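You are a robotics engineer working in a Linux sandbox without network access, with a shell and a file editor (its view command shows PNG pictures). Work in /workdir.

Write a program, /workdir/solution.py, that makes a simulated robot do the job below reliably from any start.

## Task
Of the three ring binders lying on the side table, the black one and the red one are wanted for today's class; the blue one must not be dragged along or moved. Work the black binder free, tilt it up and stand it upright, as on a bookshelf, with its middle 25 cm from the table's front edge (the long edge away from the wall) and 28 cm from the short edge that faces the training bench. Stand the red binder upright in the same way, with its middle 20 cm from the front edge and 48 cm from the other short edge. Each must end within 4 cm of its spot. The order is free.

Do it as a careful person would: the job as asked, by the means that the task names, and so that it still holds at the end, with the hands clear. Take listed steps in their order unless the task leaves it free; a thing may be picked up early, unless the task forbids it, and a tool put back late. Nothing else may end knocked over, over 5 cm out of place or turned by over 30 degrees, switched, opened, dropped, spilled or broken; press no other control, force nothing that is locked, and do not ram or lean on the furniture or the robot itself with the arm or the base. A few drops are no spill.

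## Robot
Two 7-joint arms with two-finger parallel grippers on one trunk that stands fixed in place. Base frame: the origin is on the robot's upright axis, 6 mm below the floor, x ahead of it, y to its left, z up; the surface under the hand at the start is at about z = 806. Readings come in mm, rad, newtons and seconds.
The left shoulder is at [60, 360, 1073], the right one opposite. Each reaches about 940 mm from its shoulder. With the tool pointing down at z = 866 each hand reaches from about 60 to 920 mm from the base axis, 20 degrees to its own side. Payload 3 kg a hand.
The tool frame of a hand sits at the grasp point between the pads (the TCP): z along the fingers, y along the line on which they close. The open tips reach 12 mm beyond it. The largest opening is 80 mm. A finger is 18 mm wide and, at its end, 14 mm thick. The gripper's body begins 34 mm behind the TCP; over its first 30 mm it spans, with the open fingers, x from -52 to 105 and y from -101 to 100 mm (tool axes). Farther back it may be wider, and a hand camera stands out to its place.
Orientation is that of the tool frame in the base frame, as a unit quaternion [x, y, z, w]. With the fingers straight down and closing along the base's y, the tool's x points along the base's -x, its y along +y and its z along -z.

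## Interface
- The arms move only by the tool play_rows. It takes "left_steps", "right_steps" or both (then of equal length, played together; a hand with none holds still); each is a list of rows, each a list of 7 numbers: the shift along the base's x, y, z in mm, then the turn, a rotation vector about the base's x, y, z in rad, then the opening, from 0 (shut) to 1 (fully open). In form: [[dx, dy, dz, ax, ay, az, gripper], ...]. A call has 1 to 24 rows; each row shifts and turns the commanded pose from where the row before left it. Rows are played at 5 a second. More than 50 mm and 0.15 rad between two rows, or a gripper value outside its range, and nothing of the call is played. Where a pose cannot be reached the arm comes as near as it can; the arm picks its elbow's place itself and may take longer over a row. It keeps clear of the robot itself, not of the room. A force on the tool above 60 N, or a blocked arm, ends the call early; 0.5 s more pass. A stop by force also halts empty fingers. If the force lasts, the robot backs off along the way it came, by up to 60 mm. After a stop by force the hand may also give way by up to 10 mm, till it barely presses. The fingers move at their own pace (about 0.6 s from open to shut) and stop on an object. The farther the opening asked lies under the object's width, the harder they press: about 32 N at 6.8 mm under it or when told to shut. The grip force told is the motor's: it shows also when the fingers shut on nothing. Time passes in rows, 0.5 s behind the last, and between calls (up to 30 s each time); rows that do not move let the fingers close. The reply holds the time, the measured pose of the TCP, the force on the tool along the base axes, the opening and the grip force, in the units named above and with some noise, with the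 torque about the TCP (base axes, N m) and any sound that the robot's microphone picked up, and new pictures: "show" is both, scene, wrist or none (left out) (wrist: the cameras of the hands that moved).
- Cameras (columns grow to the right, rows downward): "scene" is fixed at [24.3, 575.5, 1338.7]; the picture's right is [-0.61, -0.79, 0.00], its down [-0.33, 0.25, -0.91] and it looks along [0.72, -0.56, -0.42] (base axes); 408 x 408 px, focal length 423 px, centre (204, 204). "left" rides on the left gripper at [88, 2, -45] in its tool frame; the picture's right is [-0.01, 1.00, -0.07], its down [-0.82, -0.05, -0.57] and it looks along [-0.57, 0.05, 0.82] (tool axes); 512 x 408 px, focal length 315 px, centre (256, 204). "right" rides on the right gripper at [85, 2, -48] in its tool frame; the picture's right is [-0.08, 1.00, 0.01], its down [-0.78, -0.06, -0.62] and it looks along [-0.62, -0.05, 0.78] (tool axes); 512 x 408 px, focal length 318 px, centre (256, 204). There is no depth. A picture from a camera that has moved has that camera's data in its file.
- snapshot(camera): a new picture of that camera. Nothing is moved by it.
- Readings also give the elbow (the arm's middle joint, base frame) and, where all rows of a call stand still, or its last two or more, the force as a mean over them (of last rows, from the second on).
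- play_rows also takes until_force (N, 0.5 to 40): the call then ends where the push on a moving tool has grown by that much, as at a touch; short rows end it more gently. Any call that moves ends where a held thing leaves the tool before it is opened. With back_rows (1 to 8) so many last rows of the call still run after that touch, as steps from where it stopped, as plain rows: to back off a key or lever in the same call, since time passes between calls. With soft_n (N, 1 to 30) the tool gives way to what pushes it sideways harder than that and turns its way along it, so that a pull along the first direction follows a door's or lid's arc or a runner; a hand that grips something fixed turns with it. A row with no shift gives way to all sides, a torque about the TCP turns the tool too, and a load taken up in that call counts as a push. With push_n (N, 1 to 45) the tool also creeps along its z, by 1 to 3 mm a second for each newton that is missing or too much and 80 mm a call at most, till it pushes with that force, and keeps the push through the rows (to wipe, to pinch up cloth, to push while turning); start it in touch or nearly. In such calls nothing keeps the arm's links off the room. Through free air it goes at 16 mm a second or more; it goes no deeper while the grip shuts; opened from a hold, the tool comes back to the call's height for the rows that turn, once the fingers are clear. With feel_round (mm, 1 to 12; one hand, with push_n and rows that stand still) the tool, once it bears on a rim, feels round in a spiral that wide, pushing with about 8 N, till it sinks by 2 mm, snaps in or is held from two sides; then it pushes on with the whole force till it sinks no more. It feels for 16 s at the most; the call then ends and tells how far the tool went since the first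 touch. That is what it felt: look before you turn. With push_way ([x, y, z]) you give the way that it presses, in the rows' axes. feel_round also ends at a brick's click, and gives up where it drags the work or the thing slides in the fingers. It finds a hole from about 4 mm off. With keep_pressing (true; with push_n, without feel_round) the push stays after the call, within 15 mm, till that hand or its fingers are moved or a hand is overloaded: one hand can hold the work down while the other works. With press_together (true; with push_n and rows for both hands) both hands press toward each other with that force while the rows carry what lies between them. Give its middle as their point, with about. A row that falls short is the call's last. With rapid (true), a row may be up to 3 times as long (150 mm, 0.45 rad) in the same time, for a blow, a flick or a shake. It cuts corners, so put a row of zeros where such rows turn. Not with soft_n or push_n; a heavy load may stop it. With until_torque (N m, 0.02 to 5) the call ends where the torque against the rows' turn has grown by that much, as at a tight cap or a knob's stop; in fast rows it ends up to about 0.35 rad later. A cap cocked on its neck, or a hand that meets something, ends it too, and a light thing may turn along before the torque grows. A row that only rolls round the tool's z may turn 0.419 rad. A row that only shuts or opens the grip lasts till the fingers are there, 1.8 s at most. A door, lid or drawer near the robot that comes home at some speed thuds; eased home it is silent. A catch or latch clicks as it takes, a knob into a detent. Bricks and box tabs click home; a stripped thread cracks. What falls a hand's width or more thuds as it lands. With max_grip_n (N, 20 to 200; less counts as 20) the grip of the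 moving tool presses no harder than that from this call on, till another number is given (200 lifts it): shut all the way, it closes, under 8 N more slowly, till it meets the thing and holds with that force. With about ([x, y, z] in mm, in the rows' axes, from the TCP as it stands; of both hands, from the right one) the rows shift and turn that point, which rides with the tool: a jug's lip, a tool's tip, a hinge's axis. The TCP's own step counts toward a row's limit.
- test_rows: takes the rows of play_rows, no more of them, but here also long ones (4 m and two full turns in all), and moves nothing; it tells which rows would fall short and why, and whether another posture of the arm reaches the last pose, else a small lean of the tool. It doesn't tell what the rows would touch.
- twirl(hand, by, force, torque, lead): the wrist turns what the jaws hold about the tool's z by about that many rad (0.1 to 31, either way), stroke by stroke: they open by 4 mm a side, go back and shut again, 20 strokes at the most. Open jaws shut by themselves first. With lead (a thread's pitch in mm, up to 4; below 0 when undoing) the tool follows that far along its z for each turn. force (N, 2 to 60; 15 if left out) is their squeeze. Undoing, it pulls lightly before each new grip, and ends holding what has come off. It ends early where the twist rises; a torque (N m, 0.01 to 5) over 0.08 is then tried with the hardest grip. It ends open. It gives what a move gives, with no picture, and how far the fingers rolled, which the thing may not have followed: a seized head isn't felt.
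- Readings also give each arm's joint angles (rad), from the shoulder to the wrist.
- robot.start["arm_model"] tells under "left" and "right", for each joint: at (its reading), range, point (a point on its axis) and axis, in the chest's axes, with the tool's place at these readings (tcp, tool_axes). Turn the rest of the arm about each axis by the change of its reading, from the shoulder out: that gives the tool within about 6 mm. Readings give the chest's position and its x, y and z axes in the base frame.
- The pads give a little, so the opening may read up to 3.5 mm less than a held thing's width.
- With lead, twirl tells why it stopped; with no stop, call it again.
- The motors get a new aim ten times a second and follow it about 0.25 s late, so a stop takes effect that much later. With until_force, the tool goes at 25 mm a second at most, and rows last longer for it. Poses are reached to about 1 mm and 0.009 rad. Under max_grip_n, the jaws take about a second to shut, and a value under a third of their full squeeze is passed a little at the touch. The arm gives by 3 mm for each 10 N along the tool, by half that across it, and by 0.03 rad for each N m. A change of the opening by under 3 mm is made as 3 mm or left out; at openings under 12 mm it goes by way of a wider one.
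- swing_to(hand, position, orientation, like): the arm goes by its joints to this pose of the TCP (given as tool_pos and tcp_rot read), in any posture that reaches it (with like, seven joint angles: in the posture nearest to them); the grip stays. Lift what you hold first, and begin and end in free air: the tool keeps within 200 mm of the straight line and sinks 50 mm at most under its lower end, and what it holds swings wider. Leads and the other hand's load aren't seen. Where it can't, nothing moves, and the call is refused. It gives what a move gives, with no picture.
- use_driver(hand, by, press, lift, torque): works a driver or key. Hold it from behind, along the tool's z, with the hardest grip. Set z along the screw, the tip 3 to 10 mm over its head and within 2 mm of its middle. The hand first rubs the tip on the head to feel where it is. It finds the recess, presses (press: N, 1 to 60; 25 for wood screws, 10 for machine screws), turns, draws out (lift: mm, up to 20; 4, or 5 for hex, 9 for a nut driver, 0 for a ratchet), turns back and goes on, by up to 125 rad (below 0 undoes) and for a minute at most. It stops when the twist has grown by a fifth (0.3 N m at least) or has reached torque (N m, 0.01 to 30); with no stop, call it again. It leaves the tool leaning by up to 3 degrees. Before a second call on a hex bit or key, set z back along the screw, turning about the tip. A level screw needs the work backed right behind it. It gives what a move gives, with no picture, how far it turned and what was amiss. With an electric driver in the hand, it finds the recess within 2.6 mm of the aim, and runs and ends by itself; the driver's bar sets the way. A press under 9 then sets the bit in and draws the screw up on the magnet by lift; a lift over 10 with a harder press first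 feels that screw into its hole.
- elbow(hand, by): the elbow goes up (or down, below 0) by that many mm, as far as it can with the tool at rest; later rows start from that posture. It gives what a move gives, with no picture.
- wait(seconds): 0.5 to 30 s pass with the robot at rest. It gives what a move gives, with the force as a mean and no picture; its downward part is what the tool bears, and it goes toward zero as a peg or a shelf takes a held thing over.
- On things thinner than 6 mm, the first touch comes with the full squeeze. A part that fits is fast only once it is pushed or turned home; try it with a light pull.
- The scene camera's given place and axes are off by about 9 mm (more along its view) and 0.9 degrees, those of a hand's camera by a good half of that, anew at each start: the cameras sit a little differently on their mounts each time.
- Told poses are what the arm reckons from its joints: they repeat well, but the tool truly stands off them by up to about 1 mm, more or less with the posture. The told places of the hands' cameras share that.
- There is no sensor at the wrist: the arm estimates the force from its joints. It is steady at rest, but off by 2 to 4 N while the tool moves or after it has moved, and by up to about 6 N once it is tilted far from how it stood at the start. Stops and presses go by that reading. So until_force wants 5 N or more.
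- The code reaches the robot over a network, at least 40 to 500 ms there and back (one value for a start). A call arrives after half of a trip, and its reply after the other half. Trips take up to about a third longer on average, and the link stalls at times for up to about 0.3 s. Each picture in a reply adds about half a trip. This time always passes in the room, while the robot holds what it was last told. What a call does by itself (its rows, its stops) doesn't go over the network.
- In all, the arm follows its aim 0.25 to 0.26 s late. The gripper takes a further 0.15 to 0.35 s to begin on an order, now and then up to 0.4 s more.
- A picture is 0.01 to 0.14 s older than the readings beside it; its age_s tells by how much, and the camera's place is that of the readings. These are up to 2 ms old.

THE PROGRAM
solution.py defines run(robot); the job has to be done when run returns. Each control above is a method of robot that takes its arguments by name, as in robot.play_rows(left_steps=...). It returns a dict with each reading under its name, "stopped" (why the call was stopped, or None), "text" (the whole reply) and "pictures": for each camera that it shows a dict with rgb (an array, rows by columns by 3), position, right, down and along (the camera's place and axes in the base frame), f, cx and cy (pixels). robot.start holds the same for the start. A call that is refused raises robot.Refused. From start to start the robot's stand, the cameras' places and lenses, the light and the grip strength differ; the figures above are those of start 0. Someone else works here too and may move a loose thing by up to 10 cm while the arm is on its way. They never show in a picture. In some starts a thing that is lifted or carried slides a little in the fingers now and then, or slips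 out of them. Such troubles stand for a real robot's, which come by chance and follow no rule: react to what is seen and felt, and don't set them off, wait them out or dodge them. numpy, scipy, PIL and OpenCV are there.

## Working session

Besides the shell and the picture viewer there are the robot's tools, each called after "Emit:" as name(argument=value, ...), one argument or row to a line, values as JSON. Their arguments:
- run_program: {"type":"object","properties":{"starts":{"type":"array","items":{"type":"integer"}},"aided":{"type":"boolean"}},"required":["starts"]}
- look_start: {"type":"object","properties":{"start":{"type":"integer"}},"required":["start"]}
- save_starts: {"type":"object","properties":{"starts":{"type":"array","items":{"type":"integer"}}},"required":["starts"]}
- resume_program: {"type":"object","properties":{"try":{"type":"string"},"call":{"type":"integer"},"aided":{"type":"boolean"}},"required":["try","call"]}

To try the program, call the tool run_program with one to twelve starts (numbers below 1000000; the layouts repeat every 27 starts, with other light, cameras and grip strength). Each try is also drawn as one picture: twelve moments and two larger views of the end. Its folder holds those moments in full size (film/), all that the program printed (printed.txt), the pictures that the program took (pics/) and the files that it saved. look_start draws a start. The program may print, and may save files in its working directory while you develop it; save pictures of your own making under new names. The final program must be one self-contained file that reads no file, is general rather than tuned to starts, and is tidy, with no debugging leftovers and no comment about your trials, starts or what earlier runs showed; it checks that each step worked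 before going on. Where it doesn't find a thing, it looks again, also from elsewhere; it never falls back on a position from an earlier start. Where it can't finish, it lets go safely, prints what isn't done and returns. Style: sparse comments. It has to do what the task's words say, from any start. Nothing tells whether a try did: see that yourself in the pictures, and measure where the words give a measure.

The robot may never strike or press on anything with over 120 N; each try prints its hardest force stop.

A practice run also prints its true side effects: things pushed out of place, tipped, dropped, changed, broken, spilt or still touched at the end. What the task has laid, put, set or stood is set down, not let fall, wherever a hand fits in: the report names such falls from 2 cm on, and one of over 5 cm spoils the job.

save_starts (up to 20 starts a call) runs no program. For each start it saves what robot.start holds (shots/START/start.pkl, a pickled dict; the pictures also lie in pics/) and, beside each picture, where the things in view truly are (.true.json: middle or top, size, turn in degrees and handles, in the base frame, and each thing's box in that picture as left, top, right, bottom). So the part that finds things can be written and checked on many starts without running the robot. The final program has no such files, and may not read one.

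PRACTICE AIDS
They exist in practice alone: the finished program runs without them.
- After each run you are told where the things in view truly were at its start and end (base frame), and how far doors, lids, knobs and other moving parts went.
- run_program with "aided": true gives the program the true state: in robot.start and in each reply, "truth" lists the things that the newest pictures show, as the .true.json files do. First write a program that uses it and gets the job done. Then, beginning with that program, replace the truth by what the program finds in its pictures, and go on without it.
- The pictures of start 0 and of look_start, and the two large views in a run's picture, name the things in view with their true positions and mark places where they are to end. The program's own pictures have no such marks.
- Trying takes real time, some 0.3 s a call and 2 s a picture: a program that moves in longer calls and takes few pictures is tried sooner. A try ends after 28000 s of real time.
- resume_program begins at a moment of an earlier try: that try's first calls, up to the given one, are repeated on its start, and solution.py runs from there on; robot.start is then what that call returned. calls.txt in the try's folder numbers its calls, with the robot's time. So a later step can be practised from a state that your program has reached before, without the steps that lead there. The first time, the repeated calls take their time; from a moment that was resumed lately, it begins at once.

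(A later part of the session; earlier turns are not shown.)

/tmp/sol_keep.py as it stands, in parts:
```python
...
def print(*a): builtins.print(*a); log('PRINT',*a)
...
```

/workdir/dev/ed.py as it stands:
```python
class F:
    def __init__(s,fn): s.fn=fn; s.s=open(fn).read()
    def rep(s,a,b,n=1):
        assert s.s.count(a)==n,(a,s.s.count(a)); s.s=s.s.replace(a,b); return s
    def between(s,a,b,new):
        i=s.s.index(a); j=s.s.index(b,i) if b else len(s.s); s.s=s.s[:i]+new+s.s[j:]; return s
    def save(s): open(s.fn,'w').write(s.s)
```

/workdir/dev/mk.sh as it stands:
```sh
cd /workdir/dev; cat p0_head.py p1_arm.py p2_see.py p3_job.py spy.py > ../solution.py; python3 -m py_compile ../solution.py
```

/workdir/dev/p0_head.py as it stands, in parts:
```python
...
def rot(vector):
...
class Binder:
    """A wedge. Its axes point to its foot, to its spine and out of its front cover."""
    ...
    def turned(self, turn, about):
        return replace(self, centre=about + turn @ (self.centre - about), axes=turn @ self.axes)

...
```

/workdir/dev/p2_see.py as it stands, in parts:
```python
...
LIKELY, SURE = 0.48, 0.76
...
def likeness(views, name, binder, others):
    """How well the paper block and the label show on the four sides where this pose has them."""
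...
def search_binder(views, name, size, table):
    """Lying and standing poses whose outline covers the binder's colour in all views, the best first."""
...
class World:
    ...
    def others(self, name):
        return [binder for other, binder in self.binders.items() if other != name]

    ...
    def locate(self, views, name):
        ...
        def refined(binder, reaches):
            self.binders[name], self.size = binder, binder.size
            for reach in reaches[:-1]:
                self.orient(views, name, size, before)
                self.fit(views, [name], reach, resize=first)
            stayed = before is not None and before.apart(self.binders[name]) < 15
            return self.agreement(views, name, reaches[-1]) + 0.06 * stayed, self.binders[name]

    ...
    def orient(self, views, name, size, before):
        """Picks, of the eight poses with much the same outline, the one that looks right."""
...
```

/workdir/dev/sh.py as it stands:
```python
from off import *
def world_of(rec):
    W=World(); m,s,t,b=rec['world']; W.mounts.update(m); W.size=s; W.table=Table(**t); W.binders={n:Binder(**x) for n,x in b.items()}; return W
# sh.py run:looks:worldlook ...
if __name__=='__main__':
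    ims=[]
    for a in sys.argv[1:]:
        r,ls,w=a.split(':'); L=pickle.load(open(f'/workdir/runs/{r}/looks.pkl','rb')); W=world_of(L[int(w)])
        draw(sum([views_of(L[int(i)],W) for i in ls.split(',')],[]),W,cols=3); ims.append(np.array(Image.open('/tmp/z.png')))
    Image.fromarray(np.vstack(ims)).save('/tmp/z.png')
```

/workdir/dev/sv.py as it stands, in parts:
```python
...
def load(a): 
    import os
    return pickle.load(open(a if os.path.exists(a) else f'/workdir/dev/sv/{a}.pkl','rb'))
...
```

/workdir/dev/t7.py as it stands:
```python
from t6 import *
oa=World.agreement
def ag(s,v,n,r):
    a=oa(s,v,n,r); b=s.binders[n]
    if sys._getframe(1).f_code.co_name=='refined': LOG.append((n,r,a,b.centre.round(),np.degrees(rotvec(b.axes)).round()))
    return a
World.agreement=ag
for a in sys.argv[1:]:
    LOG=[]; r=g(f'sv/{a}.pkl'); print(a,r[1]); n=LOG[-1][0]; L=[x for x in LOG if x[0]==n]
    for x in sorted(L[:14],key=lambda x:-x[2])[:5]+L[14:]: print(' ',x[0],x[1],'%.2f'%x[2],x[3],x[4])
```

```bash
cd /workdir/dev && cat p3_job.py
```

```text
# Viewpoints of the left camera: its place, what it looks at, the hand's turn. The right one mirrors them.
VIEWS = {
    "end": ((550, 590, 1300), (690, 640, 800), 0.0),
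    "outer end": ((480, 680, 1400), (680, 760, 800), 0.2),
    "inner end": ((500, 480, 1420), (680, 640, 800), -0.2),
    "flank": ((620, 520, 1250), (650, 80, 850), -1.2),
    "front": ((300, 170, 1220), (620, 60, 850), 0.0),
    "park": ((370, 470, 1330), (700, 170, 880), -0.5),
    "high": ((440, 190, 1420), (720, 200, 880), 0.0),
    "aside": ((520, 600, 1400), (750, 280, 880), -0.8),
}
MIRROR_Y = 50.0
SURVEYS = (("outer end", "end", "flank", "front"), ("inner end", "outer end", "aside", "high"),
           ("inner end", "end", "flank", "park"))

# Per hand: the side of the binder that its camera is on (1: the spine's), and its lean toward
# the binder's open edge, which adds reach once the spine faces the robot.
GRIPS = {"right": (-1, np.radians(15)), "left": (1, np.radians(5))}
GRIP_DEPTH = 21.0
LEVEL_POSTURE = {"right": [0.5, 0.3, 0.45, 2.4, -1.8, 1.5, 1.2], "left": [0.6, 0.3, 0.3, 2.6, -2.3, 1.4, 1.6]}
HOOK_POSTURE = [0.2, 0.6, 0.0, 1.0, 0.0, 2.0, -2.4]
ENTRY_PITCH = np.radians(14)
TILT_FREE = np.radians(40)
CLEARANCE = 22.0
NEAR_ENOUGH, TOO_FAR = 22.0, 36.0


class Hold:
    """How a hand takes a binder by its top end, across the covers."""

    def __init__(self, binder, arm):
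        camera_side, lean = GRIPS[arm.hand]
        self.arm = arm
        self.upper = -1 if binder.axes[2, 2] < -0.5 else 1
        self.near = np.sign((arm.chain.shoulder - binder.centre) @ binder.axes)
        self.lead = self.near[2] if binder.standing else self.upper
        fingers, closing = np.array([np.cos(lean), -np.sin(lean), 0]), Z * camera_side * self.upper
        self.tool = np.column_stack([np.cross(closing, fingers), closing, fingers])
        self.end = binder.size * [-0.5, 0, TAPER / 4]
        self.width = binder.size[2] * (1 - TAPER / 2)

    def pose(self, binder, depth=GRIP_DEPTH):
        return binder.centre + binder.axes @ (self.end + X * depth), binder.axes @ self.tool

    def slanted(self, binder, depth, gap, pitch):
        """The pose with the leading fingertip that far in from the end and that far off its cover."""
        turn = rot(Y * pitch * self.lead)
        tip = self.end + X * depth + Z * self.lead * (self.width / 2 + gap)
        tcp = tip - turn @ (self.tool[:, 2] * TIP + Z * self.lead * OPENING / 2)
        return binder.centre + binder.axes @ tcp, binder.axes @ turn @ self.tool

    def entry(self, binder):
        """The jaws barely clear the covers, so one fingertip lands first and the other swings in."""
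        steps = ((-25, 7, ENTRY_PITCH), (10, 7, ENTRY_PITCH), (10, 0.5, ENTRY_PITCH), (10, 0.5, 0))
        poses = [self.slanted(binder, *step) for step in steps] + [self.pose(binder, 0), self.pose(binder)]
        return [self.arm.nearer(*pose, binder.axes[:, 1] * self.near[1] * 80) for pose in poses]


def tilted(binder, angle):
    """The binder with its top end raised about its foot."""
    upper = np.sign(binder.axes[2, 2])
    return binder.turned(rot(binder.axes[:, 1] * angle * upper), binder.at([0.5, 0, -0.45 * upper]))


def at_height(binder, bottom):
    return binder.moved(Z * (bottom - binder.bottom))


def between(a, b, part, turn_part):
    return replace(a, centre=a.centre + (b.centre - a.centre) * part, axes=blend(a.axes, b.axes, turn_part))


def room(binder, others):
    """The gap between a standing binder's foot and the nearest of the others."""
    outline = binder.at([[0.4, across, cover] for across in np.linspace(-0.5, 0.5, 30) for cover in (-0.45, 0.5)])
    return min(other.distance(outline).min() for other in others)


class Job:
    def __init__(self, robot):
        self.link = Link(robot)
        self.arms = {hand: Arm(self.link, hand) for hand in SIDE}
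        self.world = World()
        self.seen = set()
        self.alarms = 0
        self.turns = dict.fromkeys(SPOTS, 16)
        # How far off its spot each binder may be left; nothing counts before a hand has set it down.
        self.allowed = dict.fromkeys(SPOTS, 0.0)

    def other_arm(self, arm):
        return self.arms["left" if arm.hand == "right" else "right"]

    def pictures(self, *cameras):
        spheres = np.vstack([arm.spheres() for arm in self.arms.values()])
        return [View(camera, self.link.call("snapshot", camera=camera)["pictures"][camera], self.world.mounts, spheres)
                for camera in cameras]

    def view_pose(self, arm, view):
        eye, target, turn = VIEWS[view]
        eye, target = (np.multiply(point, [1, arm.side, 1]) + Y * MIRROR_Y for point in (eye, target))
        return arm.aimed(eye, target, rot(Z * turn * arm.side) @ DOWN)

    def look_from(self, view):
        for arm in self.arms.values():
            if not arm.is_at(*self.view_pose(arm, view)):
                arm.follow([self.view_pose(arm, view)], step=45)
        return self.pictures("left", "right")

    def park(self, arm):
        position, tool = self.view_pose(arm, "park")
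        if arm.is_at(position, tool):
            return
        clear = max([binder.top for binder in self.world.binders.values()] + [1050]) + 70
        if arm.position[2] < clear:
            arm.follow([arm.nearer(level(arm.position) + Z * clear, arm.tool)], step=25)
        try:
            arm.swing(position, tool, arm.chain.rest)
        except Setback:
            arm.follow([(position, tool)], step=25)
        if arm.opening < 1:
            arm.grip(1.0)

    def park_both(self):
        for arm in self.arms.values():
            self.park(arm)

    def survey(self):
        world = self.world
        for first, second, *others in SURVEYS:
            views = self.look_from(first) + self.look_from(second)
            world.table = search_table(views)
            if world.table is not None:
                for view in others:
                    views += self.look_from(view)
                self.park_both()
                if world.survey(views + self.pictures("scene")):
                    self.seen = set(COLOURS)
                    return
        raise Setback("the table's ends or the three binders were not found")

    def look_over(self, afresh=False):
        """Clears the hands away and finds the binders again; afresh, by a new search in all views."""
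        world, self.seen = self.world, set()
        self.park_both()
        views = self.pictures("scene")
        for view in ("park", "high", "aside"):
            views += self.look_from(view)
            if afresh and view != "aside":
                continue
            for name in COLOURS:
                if name not in self.seen and (not afresh and world.track(views, name) or world.locate(views, name)):
                    self.seen.add(name)
            if self.seen >= set(SPOTS):
                break
        self.park_both()

    def confirm(self, name, arm):
        """Checks that nobody has moved the binder; alarms in a row need ever stronger evidence."""
        views = self.pictures("scene", self.other_arm(arm).hand)
        if self.world.has_moved(views, name, 0.13 * (1 + self.alarms)):
            self.alarms += 1
            raise Setback(f"the {name} binder has moved")

    def touch(self, name, arm, place):
        """Sets the shut fingers on a lying binder's cover, and corrects its height by that."""
        binder = self.world.binders[name]
        point, normal = binder.on_cover(place), binder.cover_normal
        arm.opening = 0.0
        arm.travel([(point + Z * 170, DOWN), (point + Z * 35, DOWN)], step=40)
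        for _ in range(3):
            felt = arm.feel(point + Z * (TIP - 16) - arm.position)
            error = (arm.position - Z * TIP - point) @ normal
            if not felt or error < 10:
                break
        if not felt or abs(error) > 12:
            raise Setback(f"the {name} binder's cover was not felt where it was seen")
        self.world.binders[name] = binder.moved(normal * error)

    def pull_needed(self, name):
        """How far the binder has to come forward for a finger to fit under its end."""
        table, others = self.world.table, self.world.others(name)
        for pull in np.arange(0, 400, 4.0):
            binder = self.world.binders[name].moved(-table.inward * pull)
            finger = np.array([binder.at([-0.5, 0, 0]) + binder.axes @ [depth, aside, 0] - Z * (binder.size[2] / 2 + 15)
                               for depth in (0, GRIP_DEPTH + TIP) for aside in (-30, 0, 30)])
            if table.depth(finger).max() < -9 and all(other.distance(finger).min() > 9 for other in others):
                return pull
        raise Setback(f"the {name} binder lies too far back")

    def hook_pose(self, name):
        """An arm and its pose with the open fingers hanging behind the binder's far end, or None."""
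        binder = self.world.binders[name]
        ahead, up = binder.axes[:, 0], binder.cover_normal
        frame = np.column_stack([ahead, np.cross(up, ahead), up])
        crowded = any(other.standing for other in self.world.others(name))
        for lean in np.radians(np.arange(10, 46, 3)):
            tool = frame @ rot(-Y * lean) @ rot(Z * np.pi) @ DOWN
            position = binder.on_cover(0.5) + ahead * (12 + 15 * np.tan(lean)) - up * 15 - tool @ [-9, 0, TIP]
            for hand in [SPOTS[name][0]] if crowded else SIDE:
                if all(self.arms[hand].chain.reaches(position + Z * lift, tool) for lift in (0, 35)):
                    return self.arms[hand], position, tool
        return None

    def work_free(self, name):
        """Draws a lying binder toward the robot till its top end hangs free."""
        pull = -self.world.table.inward * (self.pull_needed(name) + 9)
        hook = self.hook_pose(name)
        if hook:
            arm, position, tool = hook
            arm.swing(*arm.nearer(position + Z * 130 - X * 40, tool), HOOK_POSTURE)
            arm.go(position + Z * 35, tool, step=25)
            self.confirm(name, arm)
            if arm.feel(-Z * 35, force=10, step=2.5):
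                arm.go(arm.position + Z * 4)
            arm.feel(pull + unit(pull) * 12, force=30, step=5)
            arm.follow([(arm.position - unit(pull) * 6, tool), (arm.position + Z * 45, tool)], step=15)
        else:
            arm = self.arms[SPOTS[name][0]]
            self.touch(name, arm, -0.2)
            arm.play([[0] * 7] * 4 + [[*map(float, pull / 20), 0, 0, 0, 0]] * 20, push_n=22)
            arm.follow([(arm.position + Z * 40, DOWN)])

    def approach(self, name, arm, hold):
        binder = self.world.binders[name]
        arm.opening = 1.0
        if binder.standing:
            poses = [arm.nearer(*hold.slanted(binder, -50, 7, ENTRY_PITCH))]
            arm.swing(*arm.nearer(*hold.slanted(binder, -100, 7, ENTRY_PITCH)), arm.chain.rest)
        else:
            arm.travel([(arm.position + Z * 40, DOWN), (arm.position + Z * 220 - X * 90, DOWN)])
            poses = [hold.slanted(binder, -30, 60, np.radians(22))]
            arm.swing(*hold.slanted(binder, -5, 170, np.radians(32)), LEVEL_POSTURE[arm.hand])
        self.confirm(name, arm)
        arm.travel(poses + hold.entry(binder)[:1], step=25)
        self.confirm(name, arm)

    def take(self, name, arm, hold):
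        poses = hold.entry(self.world.binders[name])[1:]
        if arm.follow(poses, step=5, turn=0.05, until_force=25) or not arm.is_at(*poses[-1]):
            raise Setback(f"the fingers did not get round the {name} binder")
        arm.grip(0.0)
        if abs(arm.reading("width") - hold.width) > 8:
            raise Setback(f"the fingers missed the {name} binder")
        self.confirm(name, arm)

    def goal(self, name, hold):
        """The binder on its spot, shifted a little if it would brush against another one."""
        table, others = self.world.table, self.world.others(name)
        binder = replace(self.world.binders[name], centre=table.spot(name), axes=upright(-table.inward * hold.upper))
        binder = at_height(binder, table.height)

        def cost(shift):
            gap = room(binder.moved(table.along * shift), others)
            return max(0, 21 - gap) ** 2 + 20 * max(0, 8 - gap) ** 2 + shift ** 4 / 1000

        return binder.moved(table.along * min(range(-34, 35), key=cost))

    def route(self, name, arm, hold):
        """The binder's poses: tilted up on its foot, then carried upright to just above its spot."""
        table, binder, others = self.world.table, self.world.binders[name], self.world.others(name)
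        goal = self.goal(name, hold)

        def reachable(pose, bottom, most):
            pose = at_height(pose, bottom)
            position, tool = hold.pose(pose)
            return pose.moved(arm.nearer(position, tool, -table.inward * most)[0] - position)

        stood, away = binder, table.along * arm.side * 15
        if not binder.standing:
            stood = replace(tilted(binder, np.pi / 2), axes=upright(unit(level(binder.axes[:, 1]))))
            stood = stood.moved(away * 2 - table.inward * max(0, table.depth(stood.centre) - 140))
        carry = [between(stood, goal, part, min(1, 2 * part)) for part in np.linspace(0, 1, 13)]
        height = CLEARANCE + max([table.height] + [
            other.top for other in others if min(room(at_height(pose, table.height), [other]) for pose in carry) < 10])
        if height > table.height + 200:
            raise Setback(f"the {name} binder's way is blocked")
        carry = [reachable(pose, height, 150) for pose in carry]
        hover = reachable(goal, table.height + CLEARANCE, 22)

        tilt = []
        if not binder.standing:
            lift = Z * max(height - tilted(binder, TILT_FREE).bottom - 8, 0)
            tilt = [tilted(binder, TILT_FREE * k).moved(lift * k ** 2 + away * k) for k in np.linspace(0, 1, 8)]
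            tilt += [reachable(between(tilt[-1], carry[0], k, k), height, 60) for k in np.linspace(0, 1, 9)[1:-1]]
        return tilt, carry + [at_height(carry[-1], hover.bottom), hover]

    def stand(self, name):
        arm, table = self.arms[SPOTS[name][0]], self.world.table
        hold = Hold(self.world.binders[name], arm)
        if self.world.binders[name].lying:
            self.touch(name, arm, 0.03)
        tilt, carry = self.route(name, arm, hold)
        self.approach(name, arm, hold)
        tare = arm.load
        try:
            self.take(name, arm, hold)
            poses = [hold.pose(pose) for pose in tilt + carry]
            stopped = arm.follow(poses[:len(tilt) + 1], step=24) or arm.carry(poses[len(tilt) + 1:])
            reached = np.argmin([np.linalg.norm(position - arm.position) for position, _ in poses])
            binder = (tilt + carry)[reached].moved(arm.position - poses[reached][0])
            self.world.binders[name] = binder
            if stopped:
                arm.grip(0.0)
            if not arm.holding:
                raise Setback(f"the {name} binder slipped out")
            if binder.standing:
                tare = 0.0
                if arm.load > 1:
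                    arm.feel(-Z * (binder.bottom - table.height + 25), force=9, step=2.5)
                self.world.binders[name] = at_height(binder, table.height)
                self.allowed[name] = np.clip(self.miss(name, carry[-1]) + 8, NEAR_ENOUGH, TOO_FAR)
            else:
                arm.follow(poses[reached::-1], step=20)
                self.world.binders[name] = tilt[0]
            if stopped:
                raise Setback(f"the {name} binder did not get all the way: {stopped}")
        finally:
            arm.release(tare)

    def miss(self, name, binder):
        return np.linalg.norm(level(binder.centre - self.world.table.spot(name)))

    def placed(self, name, within):
        if name not in self.seen:
            return False
        binder = self.world.binders[name]
        on_table = binder.bottom < self.world.table.height + 15
        return binder.standing and on_table and self.miss(name, binder) < within

    def workable(self, name):
        if name not in self.seen:
            return False
        binder = self.world.binders[name]
        above = [binder.on_cover(along, across) + Z * 30 for along, across in product((-0.4, 0, 0.4), repeat=2)]
        if any(other.distance(np.array(above)).min() < 0 for other in self.world.others(name)):
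            return False
        return binder.standing or (binder.lying and binder.axes[:, 0] @ self.world.table.inward > 0.6)

    def todo(self):
        return [name for name in SPOTS if self.turns[name] and not self.placed(name, self.allowed[name])]

    def next_binder(self):
        if self.todo() and not any(map(self.workable, self.todo())):
            self.look_over(afresh=True)
        return next(filter(self.workable, self.todo()), None)

    def work(self):
        self.survey()
        while name := self.next_binder():
            self.turns[name] -= 1
            try:
                if self.world.binders[name].lying and self.pull_needed(name):
                    self.work_free(name)
                else:
                    self.stand(name)
                self.alarms = 0
            except Setback as setback:
                print(f"Looking again: {setback}.")
            self.look_over()


def run(robot):
    job = Job(robot)
    try:
        job.work()
    except Setback as setback:
        print(f"Stopping: {setback}.")
    for name in SPOTS:
        print(f"The {name} binder stands on its spot." if job.placed(name, TOO_FAR)
              else f"Not done: the {name} binder is not seen standing on its spot.")
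```

```bash
cd /workdir/dev && cat t5.py ev.py meas.py spy.py; ls sv | wc -l; ls sv | cut -c1-3 | sort | uniq -c; nproc; ls .. ; ls ../tries 2>/dev/null | tail -3
```

```text
# table search on all sets with two end views, plain and with the floor made as light as the table
from off import *
import json,copy
G=json.load(open('goals.json'))
def truth(s):
    g=G[str(s%27)]; yaw=wrap(np.radians(g[3]-180)); R=rot(Z*yaw); c=np.array(g[:3]); return Table(c[2],yaw,c@R[:,0]-375,c@R[:,1]-750,c@R[:,1]+750)
def level_floor(rec,T,noise,rng):
    rec=copy.deepcopy(rec); W=World()
    for v in views_of(rec,W):
        p=rec['pics'][v.camera]; u,w=np.meshgrid(np.arange(512),np.arange(408))
        ray=np.dstack([(u-255.5)/v.focal,(w-203.5)/v.focal,np.ones(u.shape)])@v.told_axes.T
        P=v.eye+ray*((T.height-v.eye[2])/np.minimum(ray[...,2:],-1e-3)); d=T.depth(P); a=P@T.along
        m=np.minimum(d,np.minimum(a-T.right,T.left-a)); im=p['rgb'].astype(np.float32); L=im.mean(2)
        ok=v.bare; f=lambda k:cv2.GaussianBlur(L*k,(0,0),60)/(cv2.GaussianBlur(k.astype(np.float32),(0,0),60)+1e-9)
        gain=np.clip(f((m>5)&(m<40)&ok)/(f((m<-5)&(m>-40)&ok)+1e-3),.5,2.5)
        out=im*np.where(m<0,gain,1)[...,None]
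        near=np.abs(m)<5; Lo=out.mean(2); k=(~near).astype(np.float32); fill=cv2.GaussianBlur(Lo*k,(0,0),2)/(cv2.GaussianBlur(k,(0,0),2)+1e-9)
        out[near]*=(fill/(Lo+1e-3))[near][:,None]
        p['rgb']=np.clip(out+rng.normal(size=out.shape)*noise,0,255).astype(np.uint8)
    return rec
def f(d):
    L=pickle.load(open(d+'/looks.pkl','rb')); s=int(d.split('start')[-1]); T=truth(s); rng=np.random.default_rng(s)
    pairs=[(0,1)] if L[-1]['world'][2] else [(0,5)]+[(0,8),(5,8)]*(len(L)>8)
    o=[d.split('/')[-1]]; t0=None
    for (i,j),aug in [(p,0) for p in pairs]+[(pairs[0],1)]:
        R=[level_floor(L[k],t0,4,rng) if aug else L[k] for k in (i,j)]
        W=World(); DBG.clear(); t=search_table(views_of(R[0],W)+views_of(R[1],W)); t0=t0 or t
        e=t and np.linalg.norm(level(t.at([[0,0],[0,1]])-T.at([[0,0],[0,1]])),axis=1).max()
        o.append('| %s %s'%('NONE' if t is None else '%2.0f'%e+' BAD'*int(e>30),' '.join('%.0f/%.0f'%(100*a,100*b) for a,b in DBG)))
    return ' '.join(o)
if __name__=='__main__': pmap(f,[d for a in sys.argv[1:] for d in sorted(glob.glob(f'/workdir/runs/{a}_start*'))])
import sys,glob,json,re,numpy as np
G=json.load(open('/workdir/dev/goals.json'))
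for p in sys.argv[1:]:
  for d in sorted(glob.glob(f'/workdir/runs/{p}_start*'),key=lambda d:int(d.split('start')[-1])):
    s=int(d.split('start')[-1]); t=open(d+'/log.txt').read(); o=[s]
    m=re.search(r'^END (\[.*?\]) (\[.*?\])',t,re.M)
    if m:
        for e,(a,b) in zip(m.groups(),((-120,-470),(-170,270))):
            e=np.array(json.loads(e)); g=G.get(str(s%27))
            if g:
                y=np.radians(g[3]-180); R=np.array([[np.cos(y),-np.sin(y)],[np.sin(y),np.cos(y)]]); err=(e[2:]-g[:2])@R-[a,b]
            else: err=e[2:]-e[:2]; o.append('~')
            o.append('%2.0f(%3.0f,%3.0f)'%(np.linalg.norm(err),*err))
    o.append('touch '+','.join(re.findall(r'^TOUCH \w+ (\S+)',t,re.M)))
    ag=[float(x) for x in re.findall(r'^SEE (?:track|locate) \w+ True \S+ -> (\S+)',t,re.M)]
    hm=[float(x) for x in re.findall(r'^SEE has_moved \w+ False \S+ -> (\S+)',t,re.M)]
    o.append('ag %.2f hm %.2f'%(min(ag+[1]),min(hm+[1])))
    o.append('pulls %d'%len(re.findall('work_free/swing',t)))
    o+=re.findall(r'^SEE (locate \w+ False)',t,re.M)
    o+=[x[:70] for x in re.findall(r'^PRINT (.*)',t,re.M) if 'stands on' not in x]
    o+=sorted(set(x[:60] for x in re.findall(r'^      ! (.*)',t,re.M)))
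    print(*o)
import sys,numpy as np
# start, black x y, table x y yaw, red x y
for l in sys.stdin:
    s,bx,by,tx,ty,yaw,rx,ry=map(float,l.split()); a=np.radians(yaw-180); R=np.array([[np.cos(a),-np.sin(a)],[np.sin(a),np.cos(a)]])
    b=np.array([bx-tx,by-ty])@R; r=np.array([rx-tx,ry-ty])@R
    print(int(s),'black front %.0f end %.0f off %.0f | red front %.0f end %.0f off %.0f'%(b[0]+375,b[1]+750,np.hypot(b[0]+125,b[1]+470),r[0]+375,750-r[1],np.hypot(r[0]+175,r[1]-270)))


import pickle, sys, builtins, time
DBG=[]
np.set_printoptions(precision=2,suppress=True,linewidth=200)
_log=open('log.txt','w')
def log(*a): builtins.print(*a,file=_log,flush=True)
def print(*a): builtins.print(*a); log('PRINT',*a)
_looks=[]; _truth={}
def _where():
    f=sys._getframe(2); names=[]
    while f and f.f_code.co_name!='run': names.append(f.f_code.co_name); f=f.f_back
    return '/'.join([n for n in names[::-1] if n not in('play','follow','travel','work','<listcomp>','w')][-3:])
_call=Link.call
def call(s,control,**a):
    r=_call(s,control,**a)
    h=a.get('hand') or ('left' if 'left_steps' in a else 'right' if 'right_steps' in a else None)
    if h and control!='test_rows':
        log('  ',r['t'],h[0],_where(),r[h+'_tool_pos'],'f',r[h+'_wrist_force'],'w',r[h+'_width'],r[h+'_grip_force'],'q',np.array(r[h+'_joint angles']),(r['stopped'] or '')[:110])
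        for l in r['text'].split('\n'):
            if any(w in l for w in('sound','short','thud','heard','reach')): log('      !',l[:200])
    return r
Link.call=call
_pictures=Job.pictures
def pictures(s,*cams):
    rec={'tag':_where(),'pics':{},'truth':[]}
    c0=s.link.call
    def c(control,**a):
        r=c0(control,**a); rec['pics'][a['camera']]=r['pictures'][a['camera']]
        if len(r.get('truth') or [])>len(rec['truth']): rec['truth']=r['truth']
        return r
    s.link.call=c; v=_pictures(s,*cams); del s.link.call
    W=s.world
    rec['readings']={k:v for k,v in s.link.readings.items() if k!='pictures'}
    rec['world']=(dict(W.mounts),W.size,W.table and dict(vars(W.table)),{n:dict(vars(b)) for n,b in W.binders.items() if b})
    _looks.append(rec)
    b=[x for x in rec['truth'] if 'binder' in x['name']]
    log('LOOK',len(_looks)-1,rec['tag'],cams,s.link.readings['t'],[(x['centre'],x.get('yaw'),x.get('tilt')) for x in b])
    return v
Job.pictures=pictures
def _wrap(m):
    o=getattr(World,m)
    def w(s,views,name,*aa):
        DBG.clear(); a0=s.agreement(views,name,7) if s.binders.get(name) else 0
        r=o(s,views,name,*aa); b=s.binders.get(name)
        log('SEE',m,name,r,'%.2f'%a0,*(['-> %.2f'%s.agreement(views,name,7),b.centre.round(1),np.degrees(rotvec(b.axes)).round(1)] if b else []),[d[1] for d in DBG])
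        return r
    setattr(World,m,w)
for _m in ('track','locate','has_moved'): _wrap(_m)
_touch=Job.touch
def touch(s,name,*a):
    b=s.world.binders[name]; _touch(s,name,*a); log('TOUCH',name,'%.1f'%(s.world.binders[name].centre-b.centre)[2],'size',b.size.round(1))
Job.touch=touch
_work=Job.work
def work(s):
    try: _work(s)
    finally:
        pickle.dump(_looks,open('looks.pkl','wb'))
        W=s.world
        if W.table: log('END',*[np.r_[W.table.spot(n)[:2],W.binders[n].centre[:2]].round(1).tolist() for n in SPOTS if W.binders.get(n)])
Job.work=work
123
     12 024
     12 025
     12 026
     12 027
     12 028
     12 030
     12 031
     12 032
      3 033
     12 034
     12 035
2
__pycache__
dev
pics
runs
shots
show.py
solution.py
start0
```

```bash
cd /workdir/dev && export OMP_NUM_THREADS=1 OPENBLAS_NUM_THREADS=1 && cp p2_see.py bak/p2_v33.py && cp p3_job.py bak/p3_v33.py && time python3 t7.py 030_start210 025_start36 031_start227; diff bak/p2_v32.py p2_see.py | sed -n 1,200p | grep -n "def orient" -A14 | head -50; grep -n "def locate" -A22 bak/p2_v32.py; grep -n "def orient" -A14 bak/p2_v32.py
```

```text
030_start210 no binders
  blue 20 0.68 [ 597. -244.  845.] [ 0. -0. 88.]
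  blue 20 0.26 [ 561. -396.  848.] [  0.  -1. 166.]
  blue 20 0.22 [ 549. -350.  846.] [-0. -0. 44.]
  blue 20 0.18 [ 521. -375. 1016.] [-56.  75.  57.]
  blue 20 0.17 [ 552. -427.  964.] [ 16.  89. -16.]
  blue 12 0.53 [ 593. -235.  854.] [130. 125.   0.]
  blue 12 0.36 [ 590. -409.  837.] [ 2. -0. -6.]
  blue 12 0.18 [ 563. -355.  845.] [-164.  -74.    0.]
  blue 12 0.30 [ 561. -363.  991.] [-62.  65.  59.]
  blue 12 0.13 [ 550. -414.  967.] [ 15.  89. -15.]
  blue 12 0.27 [ 616. -242.  903.] [-115.  125.   24.]
  blue 6 0.41 [ 593. -242.  849.] [133. 121.  -0.]
  blue 6 0.38 [ 591. -411.  838.] [ 2. -0. -6.]
  blue 6 0.23 [ 568. -361.  984.] [-62.  62.  56.]
025_start36 no binders
  red 20 0.39 [684.  99. 835.] [-0. -0. 17.]
  red 20 0.31 [667. 108. 832.] [ -0.  -0. 140.]
  red 20 0.22 [1036.  490. 1021.] [-116.   25.  116.]
  red 20 0.14 [1089.  498.  962.] [-108.   32.  109.]
  red 20 0.06 [1088.  486.  907.] [ 1.  3. 99.]
  red 12 0.34 [665.  65. 835.] [ 137. -116.   -0.]
  red 12 0.25 [653. 122. 838.] [172. -54.   0.]
  red 12 0.42 [1049.  494.  983.] [-120.   32.  118.]
  red 12 0.41 [1101.  537.  966.] [-108.   35.  105.]
  red 12 0.18 [1098.  478.  898.] [  4.   6. -79.]
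  red 12 0.03 [ 393. -699.  959.] [ 26.  87. -26.]
  red 6 0.32 [1051.  492.  988.] [-119.   28.  118.]
  red 6 0.45 [1108.  540.  963.] [-107.   35.  106.]
  red 6 0.28 [654.  59. 834.] [ 2.  2. 94.]
031_start227 [np.float64(0.568442260168982), np.float64(6.186570887514502)]
  blue 20 0.79 [ 622. -106.  829.] [-0.  0. 93.]
  blue 20 0.78 [ 631. -121.  827.] [1. 0. 3.]
  blue 20 0.53 [639. -95. 868.] [ 5.  0. 88.]
  blue 20 0.42 [ 617. -107.  874.] [  -3.    8. -179.]
  blue 20 0.29 [ 619. -207.  941.] [-59.  76.  59.]
  blue 12 0.73 [ 634. -123.  828.] [2. 0. 3.]
  blue 12 0.73 [ 635. -123.  828.] [2. 0. 3.]
  blue 12 0.31 [ 636. -112.  907.] [-113.  109.   27.]
  blue 12 0.48 [ 620. -109.  866.] [ -5. 180.  -0.]
  blue 12 0.22 [ 623. -211.  949.] [-64.  74.  63.]
  blue 12 0.17 [887. 746. 954.] [ 61.  74. -62.]
  blue 6 0.73 [ 635. -123.  828.] [2. 0. 3.]
  blue 6 0.73 [ 635. -123.  828.] [2. 0. 3.]
  blue 6 0.74 [ 633. -123.  836.] [ -5. 180.  -0.]
89:<     def orient(self, views, name, before):
90-<         """Picks, of the four poses with much the same outline, the one that looks right."""
91----
92:>     def orient(self, views, name, size, before):
93->         """Picks, of the eight poses with much the same outline, the one that looks right."""
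94-340,343c344,348
95-<         options = [replace(binder, axes=binder.axes @ rot(axis * np.pi)) for axis in (0 * X, X, Y, Z)]
96-<         options = [option for option in options if option.axes[2, 0] < 0.7]
97-<         scores = [likeness(views, name, option, self.others(name))
98-<                   + (0 if before is None else np.trace(option.axes.T @ before.axes)) for option in options]
99----
100->         turns = [rot(Z * quarters * np.pi / 2) @ rot(X * flip) for quarters in range(4) for flip in (0, np.pi)]
101->         options = [Binder(binder.centre, binder.axes @ turn, np.abs(binder.size @ turn)) for turn in turns]
102->         options = [option for option in options if max(option.axes[2, 0], abs(option.axes[2, 1])) < 0.72]
103->         scores = [likeness(views, name, option, self.others(name)) - 0.25 * np.abs(option.size - size).sum()
104->                   + (0 if before is None else 2 * np.trace(option.axes.T @ before.axes)) for option in options]
295:    def locate(self, views, name):
296-        """Seeks a binder afresh; tells whether it was found."""
297-        before, size, first = self.binders.pop(name, None), self.size, not self.binders
298-
299-        def refined(binder, reaches):
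300-            self.binders[name], self.size = binder, binder.size
301-            for reach in reaches[:-1]:
302-                self.orient(views, name, before)
303-                self.fit(views, [name], reach, resize=first)
304-                if self.size[1] > self.size[0]:
305-                    self.size, binder = self.size[[1, 0, 2]], self.binders[name]
306-                    self.binders[name] = Binder(binder.centre, binder.axes @ rot(Z * np.pi / 2), self.size)
307-            stayed = before is not None and before.apart(self.binders[name]) < 15
308-            return self.agreement(views, name, reaches[-1]) + 0.06 * stayed, self.binders[name]
309-
310-        options = search_binder(views, name, size, self.table) + [before] * (before is not None)
311-        for reaches, count in (((20,), 6), ((26, 18, 12), 3), ((12, 9, 9 if first else 6), 1)):
312-            rated = sorted((refined(binder, reaches) for binder in options), key=lambda result: -result[0])
313-            options = [binder for _, binder in rated[:count]]
314-        found = rated[0][0] > LIKELY
315-        self.binders[name], self.size = (options[0], options[0].size) if found or not before else (before, size)
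316-        return found
317-
337:    def orient(self, views, name, before):
338-        """Picks, of the four poses with much the same outline, the one that looks right."""
339-        binder = self.binders[name]
340-        options = [replace(binder, axes=binder.axes @ rot(axis * np.pi)) for axis in (0 * X, X, Y, Z)]
341-        options = [option for option in options if option.axes[2, 0] < 0.7]
342-        scores = [likeness(views, name, option, self.others(name))
343-                  + (0 if before is None else np.trace(option.axes.T @ before.axes)) for option in options]
344-        self.binders[name] = options[np.argmax(scores)]
345-
346-    def agreement(self, views, name, reach):
347-        """The share of a binder's edges that show where they are thought to be."""
348-        found = sought = 0
349-        for view in views:
350-            marks, count = binder_marks(view, name, self.binders[name], self.others(name), reach)
351-            found, sought = found + sum(len(mark[1]) for mark in marks), sought + count
real	0m29.819s
user	0m29.629s
sys	0m0.098s
```

```bash
cd /workdir/dev && export OMP_NUM_THREADS=1 OPENBLAS_NUM_THREADS=1 && python3 - <<'E'
from ed import F
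F('p2_see.py').rep('''                self.orient(views, name, size, before)
''','''                self.orient(views, name, size, before, roughly=reach > 10)
''').rep('''        options = search_binder(views, name, size, self.table) + [before] * (before is not None)
        for reaches, count in (((20,), 6), ((26, 18, 12), 3), ((12, 9, 9 if first else 6), 1)):
            rated = sorted((refined(binder, reaches) for binder in options), key=lambda result: -result[0])
            options = [binder for _, binder in rated[:count]]
        found = rated[0][0] > LIKELY
        self.binders[name], self.size = (options[0], options[0].size) if found or not before else (before, size)
        return found
''','''        def ranked(binders, *reaches):
            return zip(*sorted((refined(binder, reaches) for binder in binders), key=lambda result: -result[0]))

        _, options = ranked(search_binder(views, name, size, self.table) + [before] * (before is not None), 20)
        crosswise = [binder.turned(rot(binder.axes[:, 2] * np.pi / 2), binder.centre) for binder in options[:2]]
        _, options = ranked([*options[:6], *(binder for binder in crosswise if binder.lying)], 26, 18, 12)
        scores, options = ranked(options[:3], 12, 9, 9 if first else 6)
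        found = scores[0] > LIKELY
        self.binders[name], self.size = (options[0], options[0].size) if found or not before else (before, size)
        return found
''').rep('''    def orient(self, views, name, size, before):
        """Picks, of the eight poses with much the same outline, the one that looks right."""
        binder = self.binders[name]
        turns = [rot(Z * quarters * np.pi / 2) @ rot(X * flip) for quarters in range(4) for flip in (0, np.pi)]
''','''    def orient(self, views, name, size, before, roughly):
        """Picks, of the poses with much the same outline, the one that looks right."""
        binder, quarters = self.binders[name], (0, 2) if roughly else range(4)
        turns = [rot(Z * quarter * np.pi / 2) @ rot(X * flip) for quarter in quarters for flip in (0, np.pi)]
''').save()
E
sed -i 's/^    if sys._getframe(1).f_code.co_name==.refined.: /    if sys._getframe(1).f_code.co_name=="refined": /' t7.py; time python3 t7.py 030_start210 025_start36 031_start227
```

```text
030_start210 [np.float64(5.2062966892977665), np.float64(4.094390272375855)]
  blue 20 0.65 [ 595. -246.  847.] [ 0.  0. 88.]
  blue 20 0.25 [ 560. -349.  843.] [ 0.  0. 40.]
  blue 20 0.25 [ 561. -396.  848.] [ -0.  -1. 166.]
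  blue 20 0.21 [ 580. -798.  963.] [-12.  89.  12.]
  blue 20 0.18 [ 557. -340.  960.] [-36.  85.  36.]
  blue 12 0.51 [ 593. -235.  854.] [130. 125.   0.]
  blue 12 0.20 [ 570. -335.  840.] [170.  60.  -0.]
  blue 12 0.28 [ 589. -405.  841.] [  0.   3. 173.]
  blue 12 0.21 [ 584. -821.  967.] [ 120.   14. -121.]
  blue 12 0.16 [ 567. -337.  960.] [-39.  84.  38.]
  blue 12 0.32 [ 560. -363.  991.] [-62.  64.  59.]
  blue 12 0.70 [ 608. -235.  842.] [ 2. -0. -6.]
  blue 12 0.12 [ 560. -334.  844.] [ -73. -164.    0.]
  blue 6 0.70 [ 608. -234.  842.] [ 2. -0. -6.]
  blue 6 0.44 [ 595. -241.  843.] [ 2.  2. 85.]
  blue 6 0.24 [ 565. -361.  983.] [-63.  62.  54.]
025_start36 [np.float64(1.6595083905724626), np.float64(5.144635793244394)]
  blue 20 0.88 [ 660. -232.  840.] [ 0. -0. -6.]
  blue 20 0.59 [ 643. -222.  841.] [-0. -0. 94.]
  blue 20 0.34 [ 626. -253.  908.] [ 6.  2. -1.]
  blue 20 0.34 [ 656. -272.  842.] [ 1.  1. 58.]
  blue 20 0.33 [ 649. -269.  842.] [ -0.  -0. 147.]
  blue 12 0.91 [ 663. -230.  840.] [ 2. -0. -6.]
  blue 12 0.64 [ 642. -210.  843.] [-131. -123.   -0.]
  blue 12 0.44 [ 642. -244.  878.] [ 9. -2. -3.]
  blue 12 0.25 [ 677. -252.  844.] [ 2.  1. 61.]
  blue 12 0.34 [ 660. -251.  840.] [  2.  -1. -21.]
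  blue 12 0.25 [ 642. -311.  959.] [ 78.  62. -80.]
  blue 12 0.43 [ 642. -225.  840.] [  2.  -2. -95.]
  blue 12 0.91 [ 662. -230.  840.] [ 2. -0. -6.]
  blue 6 0.89 [ 663. -230.  840.] [ 2. -0. -6.]
  blue 6 0.89 [ 663. -230.  840.] [ 2. -0. -6.]
  blue 6 0.52 [ 643. -205.  839.] [  2.  -2. -96.]
031_start227 [np.float64(0.940371314136465), np.float64(5.076266329722)]
  blue 20 0.79 [ 622. -107.  830.] [-0.  0. 93.]
  blue 20 0.78 [ 632. -122.  826.] [1. 0. 3.]
  blue 20 0.52 [637. -96. 869.] [ 4. -0. 89.]
  blue 20 0.42 [ 616. -110.  874.] [  -2.    6. -180.]
  blue 20 0.28 [ 618. -207.  942.] [-58.  76.  59.]
  blue 12 0.71 [ 619. -108.  826.] [  2.  -1. -87.]
  blue 12 0.73 [ 635. -123.  828.] [2. 0. 3.]
  blue 12 0.28 [ 637. -111.  905.] [ 24. -23.  91.]
  blue 12 0.49 [ 620. -109.  866.] [ -5. 180.  -0.]
  blue 12 0.22 [ 623. -211.  949.] [-64.  74.  63.]
  blue 12 0.21 [ 908.  784. 1026.] [ 43.  92. -60.]
  blue 12 0.73 [ 635. -123.  828.] [2. 0. 3.]
  blue 12 0.71 [ 619. -109.  826.] [  2.  -1. -87.]
  blue 6 0.73 [ 635. -123.  828.] [2. 0. 3.]
  blue 6 0.73 [ 635. -123.  828.] [2. 0. 3.]
  blue 6 0.74 [ 635. -123.  828.] [2. 0. 3.]
real	0m37.775s
user	0m37.597s
sys	0m0.080s
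```

```bash
cd /workdir/dev && export OMP_NUM_THREADS=1 OPENBLAS_NUM_THREADS=1 && time python3 t6.py 02; cp /tmp/t6.pkl /tmp/t6_02.pkl
```

```text
spot [0.4  0.49] [3.13 3.7 ] [6.43 8.69]
dz -3.81 1.8 5.43
angle [0.89 2.06 2.02] [2.1  2.31 2.31] [5.26 2.51 2.52]
agree [0.81 0.7  0.72] [0.91 0.86 0.91] [0.96 0.93 0.97]
margin [41.66 22.02 -0.08] [61.24 35.66 15.99] [84.96 66.39 33.4 ]
size [303.48 264.74  69.97] [318.92 285.85  74.86] [330.3  299.07  80.26]
scene 0.57 0.89 1.0
time 10.57 11.63 13.15
real	5m52.305s
user	11m36.964s
sys	0m0.242s
```

```bash
cd /workdir/dev && export OMP_NUM_THREADS=1 OPENBLAS_NUM_THREADS=1 && time python3 t6.py 03; cp /tmp/t6.pkl /tmp/t6_03.pkl
```

```text
034_start240 [4.03 4.66] -0.69 [1.48 2.39 2.43] [0.84 0.86 0.9 ] [68.2  64.48 23.7 ] [329.15 295.89  78.3 ] 0.48
spot [0.81 1.37] [2.61 3.83] [5.42 8.24]
dz -2.7 1.43 6.01
angle [0.94 2.09 2.05] [2.07 2.31 2.3 ] [5.02 2.5  2.59]
agree [0.84 0.72 0.69] [0.91 0.86 0.91] [0.96 0.94 0.99]
margin [41.64 23.44 -0.69] [60.43 39.25 16.9 ] [83.39 72.77 29.09]
size [303.18 265.26  70.13] [317.58 286.3   75.14] [330.17 298.49  80.1 ]
scene 0.48 0.88 1.0
time 10.14 11.31 14.56
real	6m21.614s
user	12m26.800s
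sys	0m0.384s
```

```bash
cd /workdir/dev && export OMP_NUM_THREADS=1 OPENBLAS_NUM_THREADS=1 && python3 - <<'E'
from ed import F
F('p2_see.py').between('''    def orient(self''','''    def agreement''','''    def orient(self, views, name, size, before, roughly):
        """Picks, of the poses with much the same outline, the one that looks right."""
        binder, quarters = self.binders[name], (0, 2) if roughly else range(4)
        turns = [rot(Z * quarter * np.pi / 2) @ rot(X * flip) for quarter in quarters for flip in (0, np.pi)]

        def score(option):
            if max(option.axes[2, 0], abs(option.axes[2, 1])) > 0.72:
                return -np.inf
            as_before = 0 if before is None else 2 * np.trace(option.axes.T @ before.axes)
            return likeness(views, name, option, self.others(name)) - np.abs(option.size - size).sum() / 4 + as_before

        options = [Binder(binder.centre, binder.axes @ turn, np.abs(binder.size @ turn)) for turn in turns]
        self.binders[name] = max(options, key=score)

''').save()
E
grep -n "def orient" -A20 p2_see.py; cat t4.py cmp.py off.py; ls /tmp/*.pkl; ls ../runs | cut -c1-3 | uniq -c | tail -12
```

```text
344:    def orient(self, views, name, size, before, roughly):
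345-        """Picks, of the poses with much the same outline, the one that looks right."""
346-        binder, quarters = self.binders[name], (0, 2) if roughly else range(4)
347-        turns = [rot(Z * quarter * np.pi / 2) @ rot(X * flip) for quarter in quarters for flip in (0, np.pi)]
348-
349-        def score(option):
350-            if max(option.axes[2, 0], abs(option.axes[2, 1])) > 0.72:
351-                return -np.inf
352-            as_before = 0 if before is None else 2 * np.trace(option.axes.T @ before.axes)
353-            return likeness(views, name, option, self.others(name)) - np.abs(option.size - size).sum() / 4 + as_before
354-
355-        options = [Binder(binder.centre, binder.axes @ turn, np.abs(binder.size @ turn)) for turn in turns]
356-        self.binders[name] = max(options, key=score)
357-
358-    def agreement(self, views, name, reach):
359-        """The share of a binder's edges that show where they are thought to be."""
360-        found = sought = 0
361-        for view in views:
362-            marks, count = binder_marks(view, name, self.binders[name], self.others(name), reach)
363-            found, sought = found + sum(len(mark[1]) for mark in marks), sought + count
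364-        return found / max(sought, 30)
# replays every look_over and confirm of the runs; stores results for comparing versions
from sh import *
def one(d):
    L=pickle.load(open(d+'/looks.pkl','rb')); out=[]
    for i,r in enumerate(L):
        if r['tag']=='look_over':
            W=world_of(r); v=views_of(r,W)+views_of(L[i+1],W)
            for n in COLOURS:
                t=W.track(v,n); ok=t or W.locate(v,n); b=W.binders[n]
                a=W.agreement(v,n,6); wrong=[]
                for k in range(2):
                  for s in (-30,30):
                    W.binders[n]=b.moved(np.eye(3)[k]*s); wrong.append(W.agreement(v,n,6))
                W.binders[n]=b
                out.append((d[-12:],i,n,t,ok,a,max(wrong),b.centre,b.axes,b.standing))
    return out
if __name__=='__main__':
    import multiprocessing as mp
    ds=sum([sorted(glob.glob(f'/workdir/runs/{a}_start*')) for a in sys.argv[2:]],[])
    with mp.Pool(2) as p: R=sum(p.map(one,ds),[])
    pickle.dump(R,open(sys.argv[1],'wb'))
    for st in (False,True):
        a=np.array([r[5] for r in R if r[9]==st]); w=np.array([r[6] for r in R if r[9]==st])
        print('standing',st,len(a),'right',(100*np.percentile(a,[0,2,10,50])).round(),'wrong',(100*np.percentile(w,[50,90,100])).round(),'tracked',sum(r[3] for r in R if r[9]==st),'lost',sum(not r[4] for r in R if r[9]==st))
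import pickle,numpy as np,sys
A=pickle.load(open(sys.argv[1],'rb'));B=pickle.load(open(sys.argv[2],'rb'))
for a,b in zip(A,B):
    d=np.linalg.norm(a[7]-b[7]); r=np.degrees(np.arccos(np.clip((np.trace(a[8].T@b[8])-1)/2,-1,1)))
    if d>3 or r>2: print(a[:3],a[3],b[3],'%.2f %.2f'%(a[5],b[5]),a[7].round(),b[7].round(),'%.1f'%r)
import pickle,sys,time,glob
DBG=[]
from PIL import Image
for f in ('p0_head.py','p1_arm.py','p2_see.py'): exec(compile(open('/workdir/dev/'+f).read(),f,'exec'))
np.set_printoptions(precision=1,suppress=True,linewidth=200)
ST=pickle.load(open('/workdir/shots/0/start.pkl','rb'))
def wrap(a): return (a+np.pi)%(2*np.pi)-np.pi
class FL: pass
def views_of(rec,W,cams=None):
    l=FL(); l.readings=dict(ST); l.readings.update(rec['readings'])
    sp=np.vstack([Arm(l,h).spheres() for h in SIDE])
    return [View(c,p,W.mounts,sp) for c,p in rec['pics'].items() if cams is None or c in cams]
def draw(views,W,fn='/tmp/z.png',cols=3,cls=False,sc=1):
    ims=[]
    for v in views:
        im=np.clip(v.rgb*190,0,255).astype(np.uint8).copy()
        if cls: im=(np.dstack([v.colour['red'],v.colour['black'],v.colour['blue']])*200).astype(np.uint8).copy()
        im[~v.free]=im[~v.free]//2+np.array([60,0,60],np.uint8)
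        for n,b in W.binders.items():
            p=v.project(b.corners)[0]; fr=facing(b.corners,v.eye)
            for a,c,f1,f2 in EDGES:
                if fr[f1] or fr[f2]: cv2.line(im,tuple(np.rint(p[a]).astype(int).tolist()),tuple(np.rint(p[c]).astype(int).tolist()),(0,255,0) if 3 not in(f1,f2) else (0,255,255),1)
            for m in binder_marks(v,n,b,W.others(n),5)[0]:
                for q in m[2]: cv2.circle(im,tuple(np.rint(q).astype(int).tolist()),1,(255,255,0),-1)
        if W.table:
            P=np.vstack([np.linspace([0,0],[0,1],200),np.linspace([0,0],[400,0],50),np.linspace([0,1],[400,1],50)])
            for q in v.project(W.table.at(P))[0]: cv2.circle(im,tuple(np.rint(q).astype(int).tolist()),0,(255,0,255),-1)
        o=np.zeros((408,512,3),np.uint8); o[:,:im.shape[1]]=im; ims.append(o)
    while len(ims)%cols: ims.append(ims[0]*0)
    im=Image.fromarray(np.vstack([np.hstack(ims[i:i+cols]) for i in range(0,len(ims),cols)]))
    im.resize((int(im.width*sc),int(im.height*sc)),Image.LANCZOS).save(fn)
def tb(rec): return dict(zip(COLOURS,[x for x in rec['truth'] if 'binder' in x['name']]))
def true_binders(rec):
    out={}
    T=tb(rec)
    for n,k in T.items():
        Tt,Wd,H=k['size']
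        if k.get('tilt',0)>60:
            a=np.arcsin(min(1,(k['foot_top_z'][1]-k['foot_top_z'][0]-Tt)/Wd))
            out[n]=Binder(np.array(k['centre'],float),rot(Z*np.radians(k['yaw']-90))@rot(X*a),np.array([H,Wd,Tt]))
        else: out[n]=Binder(np.array(k['centre'],float),upright(rot(Z*np.radians(k['yaw']-90))[:,0]),np.array([H,Wd,Tt]))
    return out
def true_table(L):
    for r in L:
        for x in r['truth']:
            if 'table top' in x['name']:
                yaw=wrap(np.radians(x['yaw']-180)); R=rot(Z*yaw); c=np.array(x['top'])
                return Table(c[2],yaw,c@R[:,0]-375,c@R[:,1]-750,c@R[:,1]+750)
def pmap(f,args):
    import multiprocessing as mp
    with mp.Pool(2) as p:
        for r in p.imap(f,args):
            if r: print(r,flush=True)
def D(a):
    import os
    return a if os.path.isdir(a) else sorted(glob.glob(f'/workdir/runs/*_start{a}'))[-1]
/tmp/new.pkl
/tmp/old.pkl
/tmp/t6.pkl
/tmp/t6_02.pkl
/tmp/t6_03.pkl
/tmp/w_007_start13.pkl
/tmp/w_007_start7.pkl
/tmp/w_008_start17.pkl
/tmp/w_008_start5.pkl
/tmp/w_009_start0.pkl
/tmp/w_009_start1.pkl
/tmp/w_009_start10.pkl
/tmp/w_009_start11.pkl
/tmp/w_009_start12.pkl
/tmp/w_009_start2.pkl
/tmp/w_009_start20.pkl
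/tmp/w_009_start3.pkl
/tmp/w_009_start4.pkl
/tmp/w_009_start6.pkl
/tmp/w_009_start8.pkl
/tmp/w_009_start9.pkl
/tmp/w_010_start27.pkl
/tmp/w_010_start28.pkl
/tmp/w_011_start29.pkl
/tmp/w_011_start30.pkl
/tmp/w_011_start31.pkl
/tmp/w_011_start32.pkl
/tmp/w_011_start33.pkl
/tmp/w_011_start34.pkl
/tmp/w_011_start35.pkl
/tmp/w_011_start36.pkl
/tmp/w_011_start37.pkl
/tmp/w_011_start38.pkl
/tmp/w_011_start39.pkl
/tmp/w_011_start40.pkl
/tmp/w_012_start41.pkl
/tmp/w_012_start42.pkl
/tmp/w_012_start43.pkl
/tmp/w_012_start44.pkl
/tmp/w_012_start45.pkl
/tmp/w_012_start46.pkl
/tmp/w_012_start47.pkl
/tmp/w_012_start48.pkl
/tmp/w_012_start49.pkl
/tmp/w_012_start50.pkl
/tmp/w_012_start51.pkl
/tmp/w_012_start52.pkl
/tmp/w_013_start53.pkl
/tmp/w_013_start54.pkl
/tmp/w_013_start55.pkl
/tmp/w_013_start56.pkl
/tmp/w_013_start57.pkl
/tmp/w_013_start58.pkl
/tmp/w_013_start59.pkl
/tmp/w_013_start60.pkl
/tmp/w_013_start61.pkl
/tmp/w_013_start62.pkl
/tmp/w_013_start63.pkl
/tmp/w_013_start64.pkl
     12 024
     12 025
     12 026
     12 027
     12 028
      8 029
     12 030
     12 031
     12 032
      3 033
     12 034
     12 035
```

```bash
cd /workdir/dev && export OMP_NUM_THREADS=1 OPENBLAS_NUM_THREADS=1 && python3 -c "
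import pickle
A=pickle.load(open('/tmp/old.pkl','rb')); print(len(A),sorted(set(a[0][:3] for a in A)))" && sed -i '/DBG.append/d' p2_see.py && time python3 t4.py /tmp/new.pkl $(python3 -c "
import pickle
A=pickle.load(open('/tmp/old.pkl','rb')); print(*sorted(set(a[0].strip('/')[:3] for a in A)))") && python3 cmp.py /tmp/old.pkl /tmp/new.pkl; sh mk.sh
```

```text
690 ['/02', '024', '026', '027', '028']
standing False 448 right [58. 69. 79. 88.] wrong [47. 53. 67.] tracked 337 lost 0
standing True 242 right [54. 56. 66. 80.] wrong [42. 50. 68.] tracked 171 lost 0
('026_start184', 10, 'black') False False 0.65 0.62 [ 767. -359.  966.] [ 767. -365.  966.] 2.6
('028_start202', 5, 'blue') False False 0.89 1.00 [ 605. -230.  848.] [ 605. -233.  854.] 177.7
real	2m48.816s
user	5m28.586s
sys	0m0.821s
```

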